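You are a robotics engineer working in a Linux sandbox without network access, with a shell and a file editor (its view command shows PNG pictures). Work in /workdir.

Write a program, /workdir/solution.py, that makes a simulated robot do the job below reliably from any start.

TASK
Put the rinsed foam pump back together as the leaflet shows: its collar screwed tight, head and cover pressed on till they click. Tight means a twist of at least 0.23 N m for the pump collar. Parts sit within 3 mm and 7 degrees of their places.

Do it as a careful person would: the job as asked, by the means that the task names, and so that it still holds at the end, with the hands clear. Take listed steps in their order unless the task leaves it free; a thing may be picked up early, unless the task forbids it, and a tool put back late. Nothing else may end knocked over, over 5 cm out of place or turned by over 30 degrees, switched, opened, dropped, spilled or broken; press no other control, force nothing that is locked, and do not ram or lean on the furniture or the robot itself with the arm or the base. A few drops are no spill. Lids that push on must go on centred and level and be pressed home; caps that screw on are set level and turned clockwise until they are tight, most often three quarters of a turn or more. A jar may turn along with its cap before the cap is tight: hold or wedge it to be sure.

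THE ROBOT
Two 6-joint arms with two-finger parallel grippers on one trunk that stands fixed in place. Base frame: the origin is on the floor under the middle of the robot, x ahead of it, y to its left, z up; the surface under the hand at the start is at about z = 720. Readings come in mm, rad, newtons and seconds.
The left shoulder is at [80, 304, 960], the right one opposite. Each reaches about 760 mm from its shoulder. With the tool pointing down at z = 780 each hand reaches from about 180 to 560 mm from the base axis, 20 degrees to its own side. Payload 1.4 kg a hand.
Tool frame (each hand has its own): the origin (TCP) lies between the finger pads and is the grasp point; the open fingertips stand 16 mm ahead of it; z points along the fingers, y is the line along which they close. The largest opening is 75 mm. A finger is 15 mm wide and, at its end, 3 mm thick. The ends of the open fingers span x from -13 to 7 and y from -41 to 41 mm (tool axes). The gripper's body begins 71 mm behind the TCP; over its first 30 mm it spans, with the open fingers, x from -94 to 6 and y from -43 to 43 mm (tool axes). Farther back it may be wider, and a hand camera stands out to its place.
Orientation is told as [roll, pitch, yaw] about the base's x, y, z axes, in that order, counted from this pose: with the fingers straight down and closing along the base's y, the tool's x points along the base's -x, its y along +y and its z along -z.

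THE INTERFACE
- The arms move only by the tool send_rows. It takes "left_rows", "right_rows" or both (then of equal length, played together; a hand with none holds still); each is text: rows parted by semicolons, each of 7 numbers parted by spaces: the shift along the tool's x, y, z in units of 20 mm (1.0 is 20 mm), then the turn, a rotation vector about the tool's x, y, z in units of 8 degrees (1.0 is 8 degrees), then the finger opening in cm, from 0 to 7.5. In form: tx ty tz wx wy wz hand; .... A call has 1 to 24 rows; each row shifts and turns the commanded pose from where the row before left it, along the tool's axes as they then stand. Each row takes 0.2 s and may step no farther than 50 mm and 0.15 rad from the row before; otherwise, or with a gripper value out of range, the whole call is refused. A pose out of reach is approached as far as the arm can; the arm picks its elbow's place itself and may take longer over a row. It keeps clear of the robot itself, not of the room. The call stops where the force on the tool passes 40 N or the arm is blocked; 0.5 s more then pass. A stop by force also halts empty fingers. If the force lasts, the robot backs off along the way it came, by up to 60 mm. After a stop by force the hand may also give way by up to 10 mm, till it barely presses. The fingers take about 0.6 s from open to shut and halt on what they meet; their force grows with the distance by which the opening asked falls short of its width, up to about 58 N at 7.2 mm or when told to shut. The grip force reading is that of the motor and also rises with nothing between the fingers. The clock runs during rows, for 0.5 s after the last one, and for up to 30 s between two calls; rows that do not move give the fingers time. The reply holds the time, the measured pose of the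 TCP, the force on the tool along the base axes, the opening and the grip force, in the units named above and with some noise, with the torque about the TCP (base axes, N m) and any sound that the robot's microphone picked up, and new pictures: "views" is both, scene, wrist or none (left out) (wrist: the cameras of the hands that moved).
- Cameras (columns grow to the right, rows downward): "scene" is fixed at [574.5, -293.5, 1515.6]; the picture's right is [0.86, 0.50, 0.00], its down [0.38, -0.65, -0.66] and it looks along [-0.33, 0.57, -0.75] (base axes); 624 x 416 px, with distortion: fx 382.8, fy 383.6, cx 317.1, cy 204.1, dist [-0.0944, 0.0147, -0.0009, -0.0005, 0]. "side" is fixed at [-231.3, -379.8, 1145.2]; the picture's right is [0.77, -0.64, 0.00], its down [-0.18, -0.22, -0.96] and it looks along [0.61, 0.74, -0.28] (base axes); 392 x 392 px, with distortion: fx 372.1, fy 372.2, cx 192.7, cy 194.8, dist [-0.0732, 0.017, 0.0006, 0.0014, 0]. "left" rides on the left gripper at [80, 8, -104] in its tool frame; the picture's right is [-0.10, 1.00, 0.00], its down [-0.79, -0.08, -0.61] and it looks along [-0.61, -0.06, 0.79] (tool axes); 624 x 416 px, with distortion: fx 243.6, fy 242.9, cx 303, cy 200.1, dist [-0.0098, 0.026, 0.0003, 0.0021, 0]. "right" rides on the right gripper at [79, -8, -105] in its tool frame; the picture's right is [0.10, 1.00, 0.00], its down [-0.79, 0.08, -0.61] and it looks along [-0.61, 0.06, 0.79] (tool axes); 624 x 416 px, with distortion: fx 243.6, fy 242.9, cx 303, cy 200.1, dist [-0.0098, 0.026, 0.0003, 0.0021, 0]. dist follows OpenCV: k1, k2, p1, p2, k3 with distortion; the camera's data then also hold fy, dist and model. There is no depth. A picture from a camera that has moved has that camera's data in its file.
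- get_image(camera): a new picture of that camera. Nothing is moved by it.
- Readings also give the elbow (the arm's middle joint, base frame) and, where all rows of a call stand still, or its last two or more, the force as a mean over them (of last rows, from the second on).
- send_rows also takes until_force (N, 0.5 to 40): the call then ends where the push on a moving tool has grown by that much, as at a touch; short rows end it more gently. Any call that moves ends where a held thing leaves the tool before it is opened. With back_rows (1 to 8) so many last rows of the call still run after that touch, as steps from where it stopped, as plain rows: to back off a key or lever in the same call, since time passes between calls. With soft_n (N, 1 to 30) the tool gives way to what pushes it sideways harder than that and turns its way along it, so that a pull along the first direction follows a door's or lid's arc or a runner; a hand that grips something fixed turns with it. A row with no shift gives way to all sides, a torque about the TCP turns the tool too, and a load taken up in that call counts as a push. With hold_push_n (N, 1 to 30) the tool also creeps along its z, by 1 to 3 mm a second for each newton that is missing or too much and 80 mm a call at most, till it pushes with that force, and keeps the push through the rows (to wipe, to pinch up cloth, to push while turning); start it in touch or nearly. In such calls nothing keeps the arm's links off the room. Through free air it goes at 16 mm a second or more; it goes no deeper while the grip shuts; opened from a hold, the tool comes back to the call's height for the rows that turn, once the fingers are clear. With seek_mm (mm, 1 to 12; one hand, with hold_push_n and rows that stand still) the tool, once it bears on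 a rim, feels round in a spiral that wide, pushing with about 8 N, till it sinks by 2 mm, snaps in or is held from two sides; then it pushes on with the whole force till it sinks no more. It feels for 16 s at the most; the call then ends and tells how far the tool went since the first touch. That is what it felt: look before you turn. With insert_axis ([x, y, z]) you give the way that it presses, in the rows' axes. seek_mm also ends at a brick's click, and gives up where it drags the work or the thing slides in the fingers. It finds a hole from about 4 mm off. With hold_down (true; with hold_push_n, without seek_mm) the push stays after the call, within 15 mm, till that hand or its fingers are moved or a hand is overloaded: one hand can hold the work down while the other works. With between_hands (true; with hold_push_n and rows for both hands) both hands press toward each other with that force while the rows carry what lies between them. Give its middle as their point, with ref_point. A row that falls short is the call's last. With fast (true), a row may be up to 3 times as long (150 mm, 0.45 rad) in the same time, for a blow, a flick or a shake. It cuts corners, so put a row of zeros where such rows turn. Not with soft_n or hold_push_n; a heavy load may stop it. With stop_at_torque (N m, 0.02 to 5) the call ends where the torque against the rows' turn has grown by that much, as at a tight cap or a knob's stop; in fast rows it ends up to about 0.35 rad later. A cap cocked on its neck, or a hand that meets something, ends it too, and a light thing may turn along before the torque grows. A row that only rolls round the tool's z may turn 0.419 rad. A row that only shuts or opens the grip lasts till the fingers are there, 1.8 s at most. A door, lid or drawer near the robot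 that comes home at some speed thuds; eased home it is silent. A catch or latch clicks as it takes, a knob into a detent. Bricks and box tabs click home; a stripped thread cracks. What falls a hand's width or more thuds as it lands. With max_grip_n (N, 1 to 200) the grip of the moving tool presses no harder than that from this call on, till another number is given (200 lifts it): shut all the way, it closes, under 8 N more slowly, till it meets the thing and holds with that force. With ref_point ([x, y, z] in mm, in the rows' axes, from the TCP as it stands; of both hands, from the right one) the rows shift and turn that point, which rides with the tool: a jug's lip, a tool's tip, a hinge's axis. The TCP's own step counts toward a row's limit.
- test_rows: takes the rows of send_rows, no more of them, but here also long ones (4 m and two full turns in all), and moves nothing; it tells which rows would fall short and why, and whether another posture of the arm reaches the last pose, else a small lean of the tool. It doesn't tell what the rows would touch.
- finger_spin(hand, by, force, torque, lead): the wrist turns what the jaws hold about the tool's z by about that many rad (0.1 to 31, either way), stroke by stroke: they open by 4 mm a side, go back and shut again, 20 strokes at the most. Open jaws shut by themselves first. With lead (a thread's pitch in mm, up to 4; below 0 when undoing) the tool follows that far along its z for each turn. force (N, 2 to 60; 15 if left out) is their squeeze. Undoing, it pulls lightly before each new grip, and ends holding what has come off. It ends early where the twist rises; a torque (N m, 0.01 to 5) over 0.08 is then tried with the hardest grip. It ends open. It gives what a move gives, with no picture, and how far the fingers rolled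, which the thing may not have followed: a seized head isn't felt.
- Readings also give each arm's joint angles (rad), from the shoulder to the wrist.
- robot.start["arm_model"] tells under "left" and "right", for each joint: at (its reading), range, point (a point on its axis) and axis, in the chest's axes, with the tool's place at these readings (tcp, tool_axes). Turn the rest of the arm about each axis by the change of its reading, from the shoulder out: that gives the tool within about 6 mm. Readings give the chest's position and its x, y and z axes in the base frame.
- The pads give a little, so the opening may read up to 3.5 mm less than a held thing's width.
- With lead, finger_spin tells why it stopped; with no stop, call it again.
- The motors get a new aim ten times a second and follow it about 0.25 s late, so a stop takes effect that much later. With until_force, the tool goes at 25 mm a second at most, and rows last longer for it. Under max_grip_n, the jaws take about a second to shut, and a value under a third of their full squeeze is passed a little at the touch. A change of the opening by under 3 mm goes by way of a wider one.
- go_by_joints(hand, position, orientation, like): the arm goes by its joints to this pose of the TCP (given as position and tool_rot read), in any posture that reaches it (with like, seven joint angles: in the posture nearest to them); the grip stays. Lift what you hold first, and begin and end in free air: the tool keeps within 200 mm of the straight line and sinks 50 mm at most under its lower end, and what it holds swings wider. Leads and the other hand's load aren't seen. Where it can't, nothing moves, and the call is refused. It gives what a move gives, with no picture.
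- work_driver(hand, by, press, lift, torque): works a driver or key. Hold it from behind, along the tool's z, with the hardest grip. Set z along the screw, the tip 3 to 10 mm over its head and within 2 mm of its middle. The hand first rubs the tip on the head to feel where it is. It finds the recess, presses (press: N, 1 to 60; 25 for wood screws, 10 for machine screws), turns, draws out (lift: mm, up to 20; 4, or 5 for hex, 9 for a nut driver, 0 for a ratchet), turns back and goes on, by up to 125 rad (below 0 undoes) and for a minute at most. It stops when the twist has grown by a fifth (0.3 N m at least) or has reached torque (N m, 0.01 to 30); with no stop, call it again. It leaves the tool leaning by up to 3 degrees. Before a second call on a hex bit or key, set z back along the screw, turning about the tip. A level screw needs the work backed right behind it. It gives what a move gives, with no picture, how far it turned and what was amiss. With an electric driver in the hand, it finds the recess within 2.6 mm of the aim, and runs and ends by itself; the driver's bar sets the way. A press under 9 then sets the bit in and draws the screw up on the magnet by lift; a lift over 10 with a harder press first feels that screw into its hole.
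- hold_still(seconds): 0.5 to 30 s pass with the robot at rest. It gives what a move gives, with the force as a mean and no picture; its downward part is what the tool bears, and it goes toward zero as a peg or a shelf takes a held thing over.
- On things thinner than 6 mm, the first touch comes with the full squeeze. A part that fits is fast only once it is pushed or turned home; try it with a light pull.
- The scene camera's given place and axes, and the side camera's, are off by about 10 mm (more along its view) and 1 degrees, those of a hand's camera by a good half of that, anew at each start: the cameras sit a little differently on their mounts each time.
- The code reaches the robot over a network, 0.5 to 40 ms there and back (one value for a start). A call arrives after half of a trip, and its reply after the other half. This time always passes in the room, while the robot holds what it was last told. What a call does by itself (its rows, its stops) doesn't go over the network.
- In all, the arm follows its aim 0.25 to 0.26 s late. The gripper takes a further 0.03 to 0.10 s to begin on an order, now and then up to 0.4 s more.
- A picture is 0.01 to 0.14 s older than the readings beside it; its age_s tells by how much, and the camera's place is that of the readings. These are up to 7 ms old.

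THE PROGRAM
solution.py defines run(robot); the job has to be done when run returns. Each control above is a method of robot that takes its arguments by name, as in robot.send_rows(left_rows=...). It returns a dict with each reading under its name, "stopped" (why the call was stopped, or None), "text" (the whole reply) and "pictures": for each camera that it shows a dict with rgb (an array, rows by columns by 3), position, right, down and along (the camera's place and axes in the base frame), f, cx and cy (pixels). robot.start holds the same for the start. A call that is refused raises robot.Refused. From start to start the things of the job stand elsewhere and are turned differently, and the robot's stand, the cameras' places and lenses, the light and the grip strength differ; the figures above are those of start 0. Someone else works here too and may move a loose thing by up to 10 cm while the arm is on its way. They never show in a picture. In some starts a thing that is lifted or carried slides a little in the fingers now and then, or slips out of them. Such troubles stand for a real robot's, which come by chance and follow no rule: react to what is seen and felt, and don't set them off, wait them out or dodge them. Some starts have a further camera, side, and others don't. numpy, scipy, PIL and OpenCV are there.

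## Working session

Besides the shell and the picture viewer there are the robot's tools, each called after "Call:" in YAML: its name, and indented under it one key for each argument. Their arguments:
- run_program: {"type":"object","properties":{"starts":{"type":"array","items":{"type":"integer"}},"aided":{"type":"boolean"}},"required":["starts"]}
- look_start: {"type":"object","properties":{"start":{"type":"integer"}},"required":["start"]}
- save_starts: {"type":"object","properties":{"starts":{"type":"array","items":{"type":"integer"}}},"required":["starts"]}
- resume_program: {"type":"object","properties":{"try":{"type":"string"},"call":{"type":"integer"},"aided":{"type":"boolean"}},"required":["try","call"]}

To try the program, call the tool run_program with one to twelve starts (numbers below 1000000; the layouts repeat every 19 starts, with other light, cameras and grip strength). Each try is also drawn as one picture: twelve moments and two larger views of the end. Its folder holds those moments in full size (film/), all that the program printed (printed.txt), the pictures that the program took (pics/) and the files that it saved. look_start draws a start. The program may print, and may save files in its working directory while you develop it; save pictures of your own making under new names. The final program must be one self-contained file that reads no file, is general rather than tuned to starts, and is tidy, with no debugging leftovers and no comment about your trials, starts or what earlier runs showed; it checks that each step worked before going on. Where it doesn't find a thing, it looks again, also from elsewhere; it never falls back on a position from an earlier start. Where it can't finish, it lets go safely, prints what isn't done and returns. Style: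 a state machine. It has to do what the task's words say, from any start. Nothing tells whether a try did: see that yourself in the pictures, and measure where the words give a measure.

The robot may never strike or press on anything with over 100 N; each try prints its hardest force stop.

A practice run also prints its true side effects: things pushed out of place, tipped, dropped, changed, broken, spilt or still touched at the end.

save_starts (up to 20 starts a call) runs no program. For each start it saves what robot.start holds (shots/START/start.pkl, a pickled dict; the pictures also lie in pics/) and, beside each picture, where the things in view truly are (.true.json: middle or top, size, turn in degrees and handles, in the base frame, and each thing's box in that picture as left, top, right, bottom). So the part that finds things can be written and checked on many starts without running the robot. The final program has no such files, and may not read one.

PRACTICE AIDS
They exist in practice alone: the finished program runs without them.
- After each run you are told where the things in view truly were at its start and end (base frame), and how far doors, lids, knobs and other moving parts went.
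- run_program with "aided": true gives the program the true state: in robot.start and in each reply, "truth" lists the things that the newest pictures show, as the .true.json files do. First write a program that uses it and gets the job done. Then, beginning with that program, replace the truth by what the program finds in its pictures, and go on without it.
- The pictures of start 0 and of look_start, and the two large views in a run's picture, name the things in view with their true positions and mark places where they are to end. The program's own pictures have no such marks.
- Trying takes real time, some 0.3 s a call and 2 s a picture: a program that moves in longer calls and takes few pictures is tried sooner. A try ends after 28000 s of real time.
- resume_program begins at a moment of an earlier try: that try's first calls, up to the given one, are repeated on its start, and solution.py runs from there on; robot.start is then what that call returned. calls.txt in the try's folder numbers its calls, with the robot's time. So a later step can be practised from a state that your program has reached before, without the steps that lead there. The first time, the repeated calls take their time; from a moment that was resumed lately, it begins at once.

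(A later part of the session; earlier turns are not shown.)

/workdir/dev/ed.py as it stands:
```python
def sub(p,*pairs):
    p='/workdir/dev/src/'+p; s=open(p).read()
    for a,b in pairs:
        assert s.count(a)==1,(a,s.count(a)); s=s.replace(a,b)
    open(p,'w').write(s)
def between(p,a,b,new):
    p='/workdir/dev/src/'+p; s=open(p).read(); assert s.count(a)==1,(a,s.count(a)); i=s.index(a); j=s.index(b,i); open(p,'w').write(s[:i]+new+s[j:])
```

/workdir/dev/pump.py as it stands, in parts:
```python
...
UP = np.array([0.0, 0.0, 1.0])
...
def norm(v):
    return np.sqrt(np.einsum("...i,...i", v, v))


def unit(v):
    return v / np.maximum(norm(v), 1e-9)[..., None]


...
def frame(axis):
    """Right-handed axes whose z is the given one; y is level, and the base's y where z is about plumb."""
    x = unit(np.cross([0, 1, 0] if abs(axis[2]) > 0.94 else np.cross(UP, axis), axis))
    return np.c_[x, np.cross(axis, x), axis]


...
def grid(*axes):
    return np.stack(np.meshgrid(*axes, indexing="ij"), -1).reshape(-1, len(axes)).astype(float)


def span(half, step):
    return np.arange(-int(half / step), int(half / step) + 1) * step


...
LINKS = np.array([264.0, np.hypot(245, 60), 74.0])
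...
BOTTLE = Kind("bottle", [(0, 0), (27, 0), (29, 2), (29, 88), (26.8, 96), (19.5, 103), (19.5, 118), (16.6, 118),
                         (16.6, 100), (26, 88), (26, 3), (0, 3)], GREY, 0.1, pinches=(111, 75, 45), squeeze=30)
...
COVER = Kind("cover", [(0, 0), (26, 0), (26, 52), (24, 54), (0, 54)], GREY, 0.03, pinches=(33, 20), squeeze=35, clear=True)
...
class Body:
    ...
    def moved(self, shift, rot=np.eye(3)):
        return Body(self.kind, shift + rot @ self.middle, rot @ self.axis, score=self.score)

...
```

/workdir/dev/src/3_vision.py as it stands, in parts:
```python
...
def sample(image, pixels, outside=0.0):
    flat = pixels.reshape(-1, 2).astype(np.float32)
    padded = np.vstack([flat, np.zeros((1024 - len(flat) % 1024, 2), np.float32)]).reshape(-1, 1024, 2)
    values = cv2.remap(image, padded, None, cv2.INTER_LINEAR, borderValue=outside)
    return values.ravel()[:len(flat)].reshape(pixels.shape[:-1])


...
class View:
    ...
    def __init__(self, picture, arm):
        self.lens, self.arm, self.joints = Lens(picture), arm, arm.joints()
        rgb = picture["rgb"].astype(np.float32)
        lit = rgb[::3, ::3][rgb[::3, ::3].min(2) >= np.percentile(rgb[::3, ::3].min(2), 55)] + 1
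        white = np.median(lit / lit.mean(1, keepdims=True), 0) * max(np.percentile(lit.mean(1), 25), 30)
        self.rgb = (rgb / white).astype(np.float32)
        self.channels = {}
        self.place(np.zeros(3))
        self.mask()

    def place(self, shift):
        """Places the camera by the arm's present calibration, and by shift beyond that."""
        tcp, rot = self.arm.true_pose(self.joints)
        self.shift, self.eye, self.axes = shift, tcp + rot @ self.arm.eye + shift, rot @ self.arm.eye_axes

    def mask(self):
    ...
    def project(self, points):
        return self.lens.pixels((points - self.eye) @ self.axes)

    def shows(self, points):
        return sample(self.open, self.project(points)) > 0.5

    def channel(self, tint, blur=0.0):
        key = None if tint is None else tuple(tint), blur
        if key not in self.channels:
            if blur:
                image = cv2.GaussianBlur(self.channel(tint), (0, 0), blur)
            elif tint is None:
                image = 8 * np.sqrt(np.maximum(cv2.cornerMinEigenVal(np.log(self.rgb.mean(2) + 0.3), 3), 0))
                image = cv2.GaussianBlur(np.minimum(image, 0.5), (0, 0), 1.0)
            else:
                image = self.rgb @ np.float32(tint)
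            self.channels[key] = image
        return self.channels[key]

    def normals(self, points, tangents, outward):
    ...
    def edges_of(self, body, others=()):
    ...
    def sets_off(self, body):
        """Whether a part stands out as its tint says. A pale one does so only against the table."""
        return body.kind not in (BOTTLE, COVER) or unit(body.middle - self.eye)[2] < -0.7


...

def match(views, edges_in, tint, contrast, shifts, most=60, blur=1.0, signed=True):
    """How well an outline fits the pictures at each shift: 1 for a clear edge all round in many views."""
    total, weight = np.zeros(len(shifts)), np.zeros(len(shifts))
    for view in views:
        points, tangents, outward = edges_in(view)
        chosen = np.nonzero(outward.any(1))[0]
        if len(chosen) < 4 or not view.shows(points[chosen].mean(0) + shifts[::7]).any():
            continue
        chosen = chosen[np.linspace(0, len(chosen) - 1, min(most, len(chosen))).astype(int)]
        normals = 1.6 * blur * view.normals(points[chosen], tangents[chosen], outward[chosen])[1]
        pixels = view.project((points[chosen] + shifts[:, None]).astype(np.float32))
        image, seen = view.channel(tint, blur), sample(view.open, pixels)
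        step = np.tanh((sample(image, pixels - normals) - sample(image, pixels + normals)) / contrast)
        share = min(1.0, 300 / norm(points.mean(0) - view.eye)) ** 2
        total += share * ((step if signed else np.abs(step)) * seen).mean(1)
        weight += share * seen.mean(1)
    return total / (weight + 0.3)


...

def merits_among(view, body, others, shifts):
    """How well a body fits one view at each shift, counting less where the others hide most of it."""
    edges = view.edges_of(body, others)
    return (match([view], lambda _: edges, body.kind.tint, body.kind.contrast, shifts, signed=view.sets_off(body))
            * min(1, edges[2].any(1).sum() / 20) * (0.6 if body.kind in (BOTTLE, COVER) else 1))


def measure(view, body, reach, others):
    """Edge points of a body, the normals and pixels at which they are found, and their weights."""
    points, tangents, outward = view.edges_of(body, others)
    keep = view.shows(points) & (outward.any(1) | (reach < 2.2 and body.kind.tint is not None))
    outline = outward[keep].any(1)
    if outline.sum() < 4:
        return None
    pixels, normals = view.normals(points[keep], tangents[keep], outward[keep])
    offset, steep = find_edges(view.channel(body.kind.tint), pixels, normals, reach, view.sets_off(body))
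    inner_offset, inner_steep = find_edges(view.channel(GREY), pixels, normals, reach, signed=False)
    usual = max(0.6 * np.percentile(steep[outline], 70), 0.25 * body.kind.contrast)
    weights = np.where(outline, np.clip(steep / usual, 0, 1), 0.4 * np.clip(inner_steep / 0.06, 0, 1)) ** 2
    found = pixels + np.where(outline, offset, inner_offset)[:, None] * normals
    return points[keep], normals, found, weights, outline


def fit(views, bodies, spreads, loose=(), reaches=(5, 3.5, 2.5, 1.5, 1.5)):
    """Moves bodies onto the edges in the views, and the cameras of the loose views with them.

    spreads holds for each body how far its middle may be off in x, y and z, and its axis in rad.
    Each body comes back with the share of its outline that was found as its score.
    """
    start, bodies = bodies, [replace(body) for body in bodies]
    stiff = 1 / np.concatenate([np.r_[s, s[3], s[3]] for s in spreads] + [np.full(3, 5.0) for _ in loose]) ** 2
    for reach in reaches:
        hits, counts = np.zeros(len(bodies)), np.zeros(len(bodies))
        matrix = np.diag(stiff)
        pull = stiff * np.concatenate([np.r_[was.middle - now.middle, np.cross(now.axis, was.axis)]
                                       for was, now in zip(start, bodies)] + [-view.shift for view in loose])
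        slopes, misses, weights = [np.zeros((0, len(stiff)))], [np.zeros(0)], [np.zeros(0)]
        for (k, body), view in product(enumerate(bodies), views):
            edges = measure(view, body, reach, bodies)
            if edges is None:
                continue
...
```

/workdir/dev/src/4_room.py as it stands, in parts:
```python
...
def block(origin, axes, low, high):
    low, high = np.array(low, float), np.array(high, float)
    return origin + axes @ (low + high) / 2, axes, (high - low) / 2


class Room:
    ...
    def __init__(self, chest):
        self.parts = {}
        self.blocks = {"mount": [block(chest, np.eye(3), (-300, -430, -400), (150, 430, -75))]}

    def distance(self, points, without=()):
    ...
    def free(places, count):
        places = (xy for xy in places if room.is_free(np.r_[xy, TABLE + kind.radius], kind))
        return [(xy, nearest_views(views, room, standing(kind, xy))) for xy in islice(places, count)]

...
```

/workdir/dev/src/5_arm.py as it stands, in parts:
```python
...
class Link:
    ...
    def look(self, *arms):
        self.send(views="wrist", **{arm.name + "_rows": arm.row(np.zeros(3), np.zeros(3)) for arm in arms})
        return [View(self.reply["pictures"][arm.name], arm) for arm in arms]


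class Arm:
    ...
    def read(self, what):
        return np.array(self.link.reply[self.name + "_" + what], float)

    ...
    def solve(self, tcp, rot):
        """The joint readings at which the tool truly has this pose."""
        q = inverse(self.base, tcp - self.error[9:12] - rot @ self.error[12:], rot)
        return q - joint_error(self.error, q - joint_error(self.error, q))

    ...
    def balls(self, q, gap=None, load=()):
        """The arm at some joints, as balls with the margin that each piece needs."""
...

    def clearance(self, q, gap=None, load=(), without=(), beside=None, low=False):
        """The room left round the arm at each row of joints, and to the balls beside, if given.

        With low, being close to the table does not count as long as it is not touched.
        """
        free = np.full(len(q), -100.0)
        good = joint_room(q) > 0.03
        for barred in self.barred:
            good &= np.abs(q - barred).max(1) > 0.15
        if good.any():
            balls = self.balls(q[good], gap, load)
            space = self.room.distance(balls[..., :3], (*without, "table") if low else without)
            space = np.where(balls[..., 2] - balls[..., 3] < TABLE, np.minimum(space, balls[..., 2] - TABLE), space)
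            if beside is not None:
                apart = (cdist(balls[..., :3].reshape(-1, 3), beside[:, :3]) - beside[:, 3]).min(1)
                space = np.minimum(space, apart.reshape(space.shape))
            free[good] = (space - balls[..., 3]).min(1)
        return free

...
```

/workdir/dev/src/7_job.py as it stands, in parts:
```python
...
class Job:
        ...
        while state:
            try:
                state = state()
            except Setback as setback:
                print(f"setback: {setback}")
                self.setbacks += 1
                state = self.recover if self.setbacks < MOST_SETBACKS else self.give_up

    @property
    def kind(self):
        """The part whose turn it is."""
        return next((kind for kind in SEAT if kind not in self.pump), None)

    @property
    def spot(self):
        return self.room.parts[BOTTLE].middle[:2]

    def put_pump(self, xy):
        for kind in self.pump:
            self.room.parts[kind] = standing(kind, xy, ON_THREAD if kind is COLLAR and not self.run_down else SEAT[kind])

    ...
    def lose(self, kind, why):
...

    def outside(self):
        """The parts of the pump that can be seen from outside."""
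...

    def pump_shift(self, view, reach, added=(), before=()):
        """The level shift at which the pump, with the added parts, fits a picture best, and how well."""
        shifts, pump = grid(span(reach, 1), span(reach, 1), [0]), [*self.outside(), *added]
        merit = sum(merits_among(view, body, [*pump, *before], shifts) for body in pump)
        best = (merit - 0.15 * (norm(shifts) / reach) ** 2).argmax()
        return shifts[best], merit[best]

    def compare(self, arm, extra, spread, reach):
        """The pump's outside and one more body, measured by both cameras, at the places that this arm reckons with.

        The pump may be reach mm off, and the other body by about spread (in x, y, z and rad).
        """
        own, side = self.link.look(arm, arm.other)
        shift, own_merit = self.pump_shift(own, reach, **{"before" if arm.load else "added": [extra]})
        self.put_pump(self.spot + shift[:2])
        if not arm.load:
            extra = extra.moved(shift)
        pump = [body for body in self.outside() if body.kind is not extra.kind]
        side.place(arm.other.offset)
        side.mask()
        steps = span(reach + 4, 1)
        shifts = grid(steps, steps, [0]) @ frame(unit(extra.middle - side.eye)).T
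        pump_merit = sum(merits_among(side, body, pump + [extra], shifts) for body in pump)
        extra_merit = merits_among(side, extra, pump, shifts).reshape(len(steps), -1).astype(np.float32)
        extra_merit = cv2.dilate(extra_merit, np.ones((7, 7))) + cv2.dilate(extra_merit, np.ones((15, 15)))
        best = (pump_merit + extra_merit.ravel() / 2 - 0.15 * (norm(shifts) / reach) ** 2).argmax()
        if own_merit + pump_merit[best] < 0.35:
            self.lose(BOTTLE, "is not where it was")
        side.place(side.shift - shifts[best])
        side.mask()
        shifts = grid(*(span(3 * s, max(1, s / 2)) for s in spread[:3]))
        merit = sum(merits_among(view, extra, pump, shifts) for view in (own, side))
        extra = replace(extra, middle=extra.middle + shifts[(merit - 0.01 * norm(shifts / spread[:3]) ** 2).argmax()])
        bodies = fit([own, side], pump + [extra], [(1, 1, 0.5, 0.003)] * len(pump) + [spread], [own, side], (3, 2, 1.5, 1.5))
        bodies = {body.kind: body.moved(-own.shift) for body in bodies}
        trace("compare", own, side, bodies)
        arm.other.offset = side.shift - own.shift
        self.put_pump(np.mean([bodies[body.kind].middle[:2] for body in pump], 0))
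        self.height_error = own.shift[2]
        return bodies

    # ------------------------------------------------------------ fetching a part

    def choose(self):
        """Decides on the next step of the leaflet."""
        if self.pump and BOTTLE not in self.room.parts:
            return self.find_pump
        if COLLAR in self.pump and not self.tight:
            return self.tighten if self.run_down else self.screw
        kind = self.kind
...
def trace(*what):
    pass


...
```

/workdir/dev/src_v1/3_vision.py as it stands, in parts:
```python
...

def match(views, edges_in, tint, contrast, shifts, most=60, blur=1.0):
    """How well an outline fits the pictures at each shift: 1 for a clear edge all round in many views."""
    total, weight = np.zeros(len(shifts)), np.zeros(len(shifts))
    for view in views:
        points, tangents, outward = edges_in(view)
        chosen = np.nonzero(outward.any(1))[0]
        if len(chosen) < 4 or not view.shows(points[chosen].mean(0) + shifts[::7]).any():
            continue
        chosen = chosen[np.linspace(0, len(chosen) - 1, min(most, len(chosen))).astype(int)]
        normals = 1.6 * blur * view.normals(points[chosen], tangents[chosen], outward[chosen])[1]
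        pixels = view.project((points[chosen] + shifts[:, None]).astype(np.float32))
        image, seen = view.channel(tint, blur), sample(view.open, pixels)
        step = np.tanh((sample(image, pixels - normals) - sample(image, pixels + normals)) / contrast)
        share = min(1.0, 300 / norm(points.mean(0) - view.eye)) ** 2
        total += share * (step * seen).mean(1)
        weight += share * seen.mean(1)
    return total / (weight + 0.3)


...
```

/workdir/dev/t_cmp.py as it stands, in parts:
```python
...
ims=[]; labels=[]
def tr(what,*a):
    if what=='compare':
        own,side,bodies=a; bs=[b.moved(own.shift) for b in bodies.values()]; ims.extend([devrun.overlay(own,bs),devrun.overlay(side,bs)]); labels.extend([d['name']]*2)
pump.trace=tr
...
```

```bash
cd /workdir/dev; rm -rf src_v2; cp -r src src_v2; python3 - <<'E'
from ed import *
sub('4_room.py',
("""        self.blocks = {"mount": [block(chest, np.eye(3), (-300, -430, -400), (150, 430, -75))]}
""","""        self.blocks = {"robot": [block(chest, np.eye(3), low, high) for low, high in (
            ((-300, -430, -400), (160, 430, -88)), ((-300, -75, -90), (-10, 75, 900)),
            ((0, 240, -90), (122, 360, 40)), ((0, -360, -90), (122, -240, 40)))]}
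"""))
sub('5_arm.py',
("""            if beside is not None:
                apart = (cdist(balls[..., :3].reshape(-1, 3), beside[:, :3]) - beside[:, 3]).min(1)
                space = np.minimum(space, apart.reshape(space.shape))
            free[good]""","""            upper = balls[:, :1, :3] - self.base
            hand = balls[:, 5:, :3] - self.base
            share = np.clip((hand * upper).sum(-1, keepdims=True) / LINKS[0] ** 2, 0, 1)
            space[:, 5:] = np.minimum(space[:, 5:], norm(hand - share * upper) - 46)
            for k in range(0, len(balls), 32) if beside is not None else ():
                apart = (cdist(balls[k:k + 32, :, :3].reshape(-1, 3), beside[:, :3]) - beside[:, 3]).min(1)
                space[k:k + 32] = np.minimum(space[k:k + 32], apart.reshape(-1, space.shape[1]))
            free[good]"""))
sub('3_vision.py',
("""        rgb = picture["rgb"].astype(np.float32)
        lit = rgb[::3, ::3][rgb[::3, ::3].min(2) >= np.percentile(rgb[::3, ::3].min(2), 55)] + 1
        white = np.median(lit / lit.mean(1, keepdims=True), 0) * max(np.percentile(lit.mean(1), 25), 30)
        self.rgb = (rgb / white).astype(np.float32)
        self.channels = {}
""","""        self.raw, self.channels = picture["rgb"], {}
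        sparse = self.raw[::3, ::3].astype(np.float32)
        lit = sparse[sparse.min(2) >= np.percentile(sparse.min(2), 55)] + 1
        self.white = np.median(lit / lit.mean(1, keepdims=True), 0) * max(np.percentile(lit.mean(1), 25), 30)
"""),
("""    def place(self, shift):""","""    @property
    def rgb(self):
        return self.raw * np.float32(1 / self.white)

    def place(self, shift):"""),
("""            self.channels[key] = image
        return self.channels[key]
""","""            self.channels = {**dict(list(self.channels.items())[-2:]), key: image}
        return self.channels[key]

    def grain(self):
        \"\"\"The direction of even faint edges, as the cosine and sine of twice their normal's angle.\"\"\"
        if "grain" not in self.channels:
            soft = cv2.GaussianBlur(np.log(self.rgb.mean(2) + 0.3), (0, 0), 1.0)
            down, right = np.gradient(soft)
            power = right * right + down * down + 0.008 ** 2
            self.channels["grain"] = (right * right - down * down) / power, 2 * right * down / power
        return self.channels["grain"]
"""),
("def match(views, edges_in, tint, contrast, shifts, most=60, blur=1.0, signed=True):","def match(views, edges_in, tint, contrast, shifts, most=60, blur=1.0):"),
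("((step if signed else np.abs(step)) * seen)","(step * seen)"))
between('3_vision.py','def merits_among','def measure','''def merits_among(view, body, others, shifts):
    """How well a body fits one view at each shift, counting less where little of it can be seen."""
    points, tangents, outward = view.edges_of(body, others)
    pale = body.kind in (BOTTLE, COVER)
    chosen = np.nonzero(view.shows(points) & (outward.any(1) | pale))[0]
    if len(chosen) < 4:
        return np.zeros(len(shifts))
    chosen = chosen[np.linspace(0, len(chosen) - 1, min(90 if pale else 50, len(chosen))).astype(int)]
    normals = view.normals(points[chosen], tangents[chosen], outward[chosen])[1]
    pixels = view.project((points[chosen] + shifts[:, None]).astype(np.float32))
    merit = 0.0
    if pale:
        (cosine, sine), (x, y) = view.grain(), normals.T
        merit = sample(cosine, pixels) * (x * x - y * y) + sample(sine, pixels) * 2 * x * y
    if view.sets_off(body):
        image, normals = view.channel(body.kind.tint, 1.0), 1.6 * normals * outward[chosen].any(1)[:, None]
        step = np.tanh((sample(image, pixels - normals) - sample(image, pixels + normals)) / body.kind.contrast)
        merit = (merit + step) / (1 + 0.5 * pale)
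    return (merit * sample(view.open, pixels)).sum(1) / (len(chosen) + 8)


def sightings(view, group, others, reach):
    """The few shifts at which a group of bodies fits a view best, their merits, and how firm each is.

    The last one stands for the group not being seen at all.
    """
    axes, steps = frame(unit(group[-1].middle - view.eye)), span(reach, 1)
    depths = span(reach, 6)
    shifts = grid(depths, steps, steps)[:, [1, 2, 0]] @ axes.T
    merits = sum(merits_among(view, body, others, shifts) for body in group).reshape(len(depths), -1)
    best = merits.max(0).astype(np.float32)
    peaks = np.nonzero(best == cv2.dilate(best.reshape(len(steps), -1), np.ones((5, 5))).ravel())[0]
    peaks = peaks[np.argsort(-best[peaks])[:6]]
    firm = axes @ np.diag(1 / np.array([1.2, 1.2, 10]) ** 2) @ axes.T
    return (np.vstack([shifts[merits.argmax(0)[peaks] * len(best) + peaks], np.zeros(3)]), np.r_[best[peaks], 0.12],
            np.array([firm] * len(peaks) + [0 * firm]))


def likeliest(sighted, mixes, spreads):
    """The shifts that explain one of each set of sightings best, and the merits of those taken.

    Each set sees the sum of the unknown shifts that its row of mixes gives.
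    """
    matrix, pull, cost = np.diag(1 / np.ravel(spreads) ** 2.0)[None], np.zeros((1, np.size(spreads))), np.zeros(1)
    for (shifts, merits, firm), mix in zip(sighted, mixes):
        seen, drawn = np.kron(mix, np.eye(3)), np.einsum("kij,kj->ki", firm, shifts)
        matrix = (matrix[:, None] + seen.T @ firm @ seen).reshape(-1, *matrix.shape[1:])
        pull = (pull[:, None] + drawn @ seen).reshape(-1, pull.shape[1])
        cost = (cost[:, None] + (drawn * shifts).sum(1) - 50 * merits).ravel()
    answers = np.linalg.solve(matrix, pull[..., None])[..., 0]
    best = (cost - (pull * answers).sum(1)).argmin()
    taken = np.unravel_index(best, [len(merits) for _, merits, _ in sighted])
    return answers[best].reshape(-1, 3), np.array([merits[k] for (_, merits, _), k in zip(sighted, taken)])


''')
between('7_job.py','    def pump_shift','    # ------------------------------------------------------------ fetching','''    def compare(self, arm, extra, spread, reach):
        """The pump's outside and one more body, measured by both cameras, at the places that this arm reckons with.

        The pump may be reach mm off, and the other body by about spread (in x, y, z and rad). Unless
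        the arm holds that body, it is taken to sit on the pump.
        """
        views = own, side = self.link.look(arm, arm.other)
        side.place(arm.other.offset)
        side.mask()
        pump, tied = [body for body in self.outside() if body.kind is not extra.kind], not arm.load
        sighted = [sightings(view, group, pump + [extra], reach + 5) for view in views for group in (pump, [extra])]
        (moved, slid, off), merits = likeliest(
            sighted, [(1, 0, 0), (tied, 1, 0), (1, 0, -1), (tied, 1, -1)],
            [(reach / 2, reach / 2, 3), np.maximum(spread[:3], 1.5), [reach / 2] * 3])
        trace("merits", merits, moved, slid, off)
        if merits[0] + merits[2] < 0.5:
            self.lose(BOTTLE, "is not where it was")
        lift = moved[2] * UP
        for view, shift in ((own, -lift), (side, side.shift + off - lift)):
            view.place(shift)
            view.mask()
        bodies = [replace(body, middle=body.middle + moved - lift) for body in pump]
        bodies += [replace(extra, middle=extra.middle + tied * moved + slid - lift)]
        bodies = fit(views, bodies, [(1, 1, 0.5, 0.003)] * len(pump) + [spread], views, (3, 2, 1.5, 1.5))
        bodies = {body.kind: body.moved(-own.shift) for body in bodies}
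        trace("compare", own, side, bodies)
        arm.other.offset = side.shift - own.shift
        self.put_pump(np.mean([bodies[body.kind].middle[:2] for body in pump], 0))
        self.height_error = own.shift[2]
        return bodies

''')
E
sh build.sh; python3 - <<'E'
import re
s=open('/workdir/dev/t_cmp.py').read()
s=s.replace("def tr(what,*a):\n","def tr(what,*a):\n    if what=='merits': print('   merits',a[0].round(2).tolist(),*a[1:])\n")
open('/workdir/dev/t_cmp.py','w').write(s)
E
python3 t_cmp.py 032_start0:5,6 032_start3:5,6 032_start7:3,5 028_start17:7 028_start2:11
```

```text
   merits [0.7400000095367432, 0.6700000166893005, 0.7099999785423279, 0.6600000262260437] [-0.6 -0.6  3.1] [-2.8  0.  -2.9] [ 9.7 -4.4  1.4]
005_cmp_barrel foot133.6 d[4.6 0.2] tilt3.9 lift2.0 off[ 3.6 -2.3 -7.1] bot0.64 bar0.70 T foot134 d[3. 1.] tilt4 t1.3
   merits [0.7699999809265137, 0.75, 0.7099999785423279, 0.7900000214576721] [0.1 1.7 1.3] [-0.1  0.2 -1.1] [ 6.8 -2.8 -1.1]
006_cmp_barrel foot125.4 d[2.8 0.5] tilt0.3 lift0.4 off[ 5.  -2.2 -5.8] bot0.63 bar0.75 T foot126 d[2. 1.] tilt1 t1.2
   merits [0.36000001430511475, 0.699999988079071, 0.7200000286102295, 0.7799999713897705] [1.6 3.1 3.3] [-2.4 -2.  -2.8] [ 5.  -2.  -0.2]
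005_cmp_barrel foot132.2 d[9.5 5.6] tilt1.8 lift-6.2 off[4.1 1.7 1.5] bot0.44 bar0.91 T foot133 d[10.  6.] tilt2 t1.2
   merits [0.3700000047683716, 0.7699999809265137, 0.6800000071525574, 0.7699999809265137] [-0.5  1.9  3.5] [-0.5 -2.  -1.3] [ 2.7 -4.7 -2. ]
006_cmp_barrel foot125.3 d[1.6 4.8] tilt0.1 lift-4.5 off[ 4.   1.3 -0.3] bot0.57 bar0.89 T foot126 d[2. 5.] tilt0 t1.2
   merits [0.38999998569488525, 0.7099999785423279, 0.6800000071525574, 0.7099999785423279] [0.1 0.2 0. ] [-0.2 -0.2 -0.4] [ 1.7 -5.  -1.2]
003_cmp_barrel foot142.0 d[3.8 2.7] tilt0.3 lift-1.1 off[ 0.2 -2.9 -1.9] bot0.47 bar0.81 T foot142 d[5. 5.] tilt1 t1.2
   merits [0.5600000023841858, 0.6899999976158142, 0.5600000023841858, 0.6700000166893005] [ 2.7 -1.8  0.7] [ 0.  -1.4 -1.1] [ 5.2 -1.1 -0.2]
005_cmp_barrel foot39.9 d[2.7 1.3] tilt0.8 lift-0.3 off[ 2.4 -1.9 -2.4] bot0.58 bar0.52 T foot41 d[2. 2.] tilt1 t1.0
   merits [0.6899999976158142, 0.6000000238418579, 0.4000000059604645, 0.6399999856948853] [ 0.2 -1.3  3. ] [ 0.8 -0.9 -2.6] [-2.2  0.3  2.9]
007_cmp_barrel foot125.2 d[-1.8 -1.1] tilt1.5 lift-3.5 off[-3.   0.1  2.7] bot0.69 bar0.82 T foot122 d[-1.  0.] tilt2 t1.2
   merits [0.9300000071525574, 0.8100000023841858, 0.5600000023841858, 0.75] [-8.3  4.3 -0.1] [ 0.8 -0.1  0. ] [-4.  -2.4 -0.4]
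011_cmp_barrel foot10.8 d[-0.7 -0.2] tilt0.4 lift-3.3 off[-1.4  0.3  2.8] bot0.78 bar0.92 T foot12 d[0. 0.] tilt0 t1.1
```

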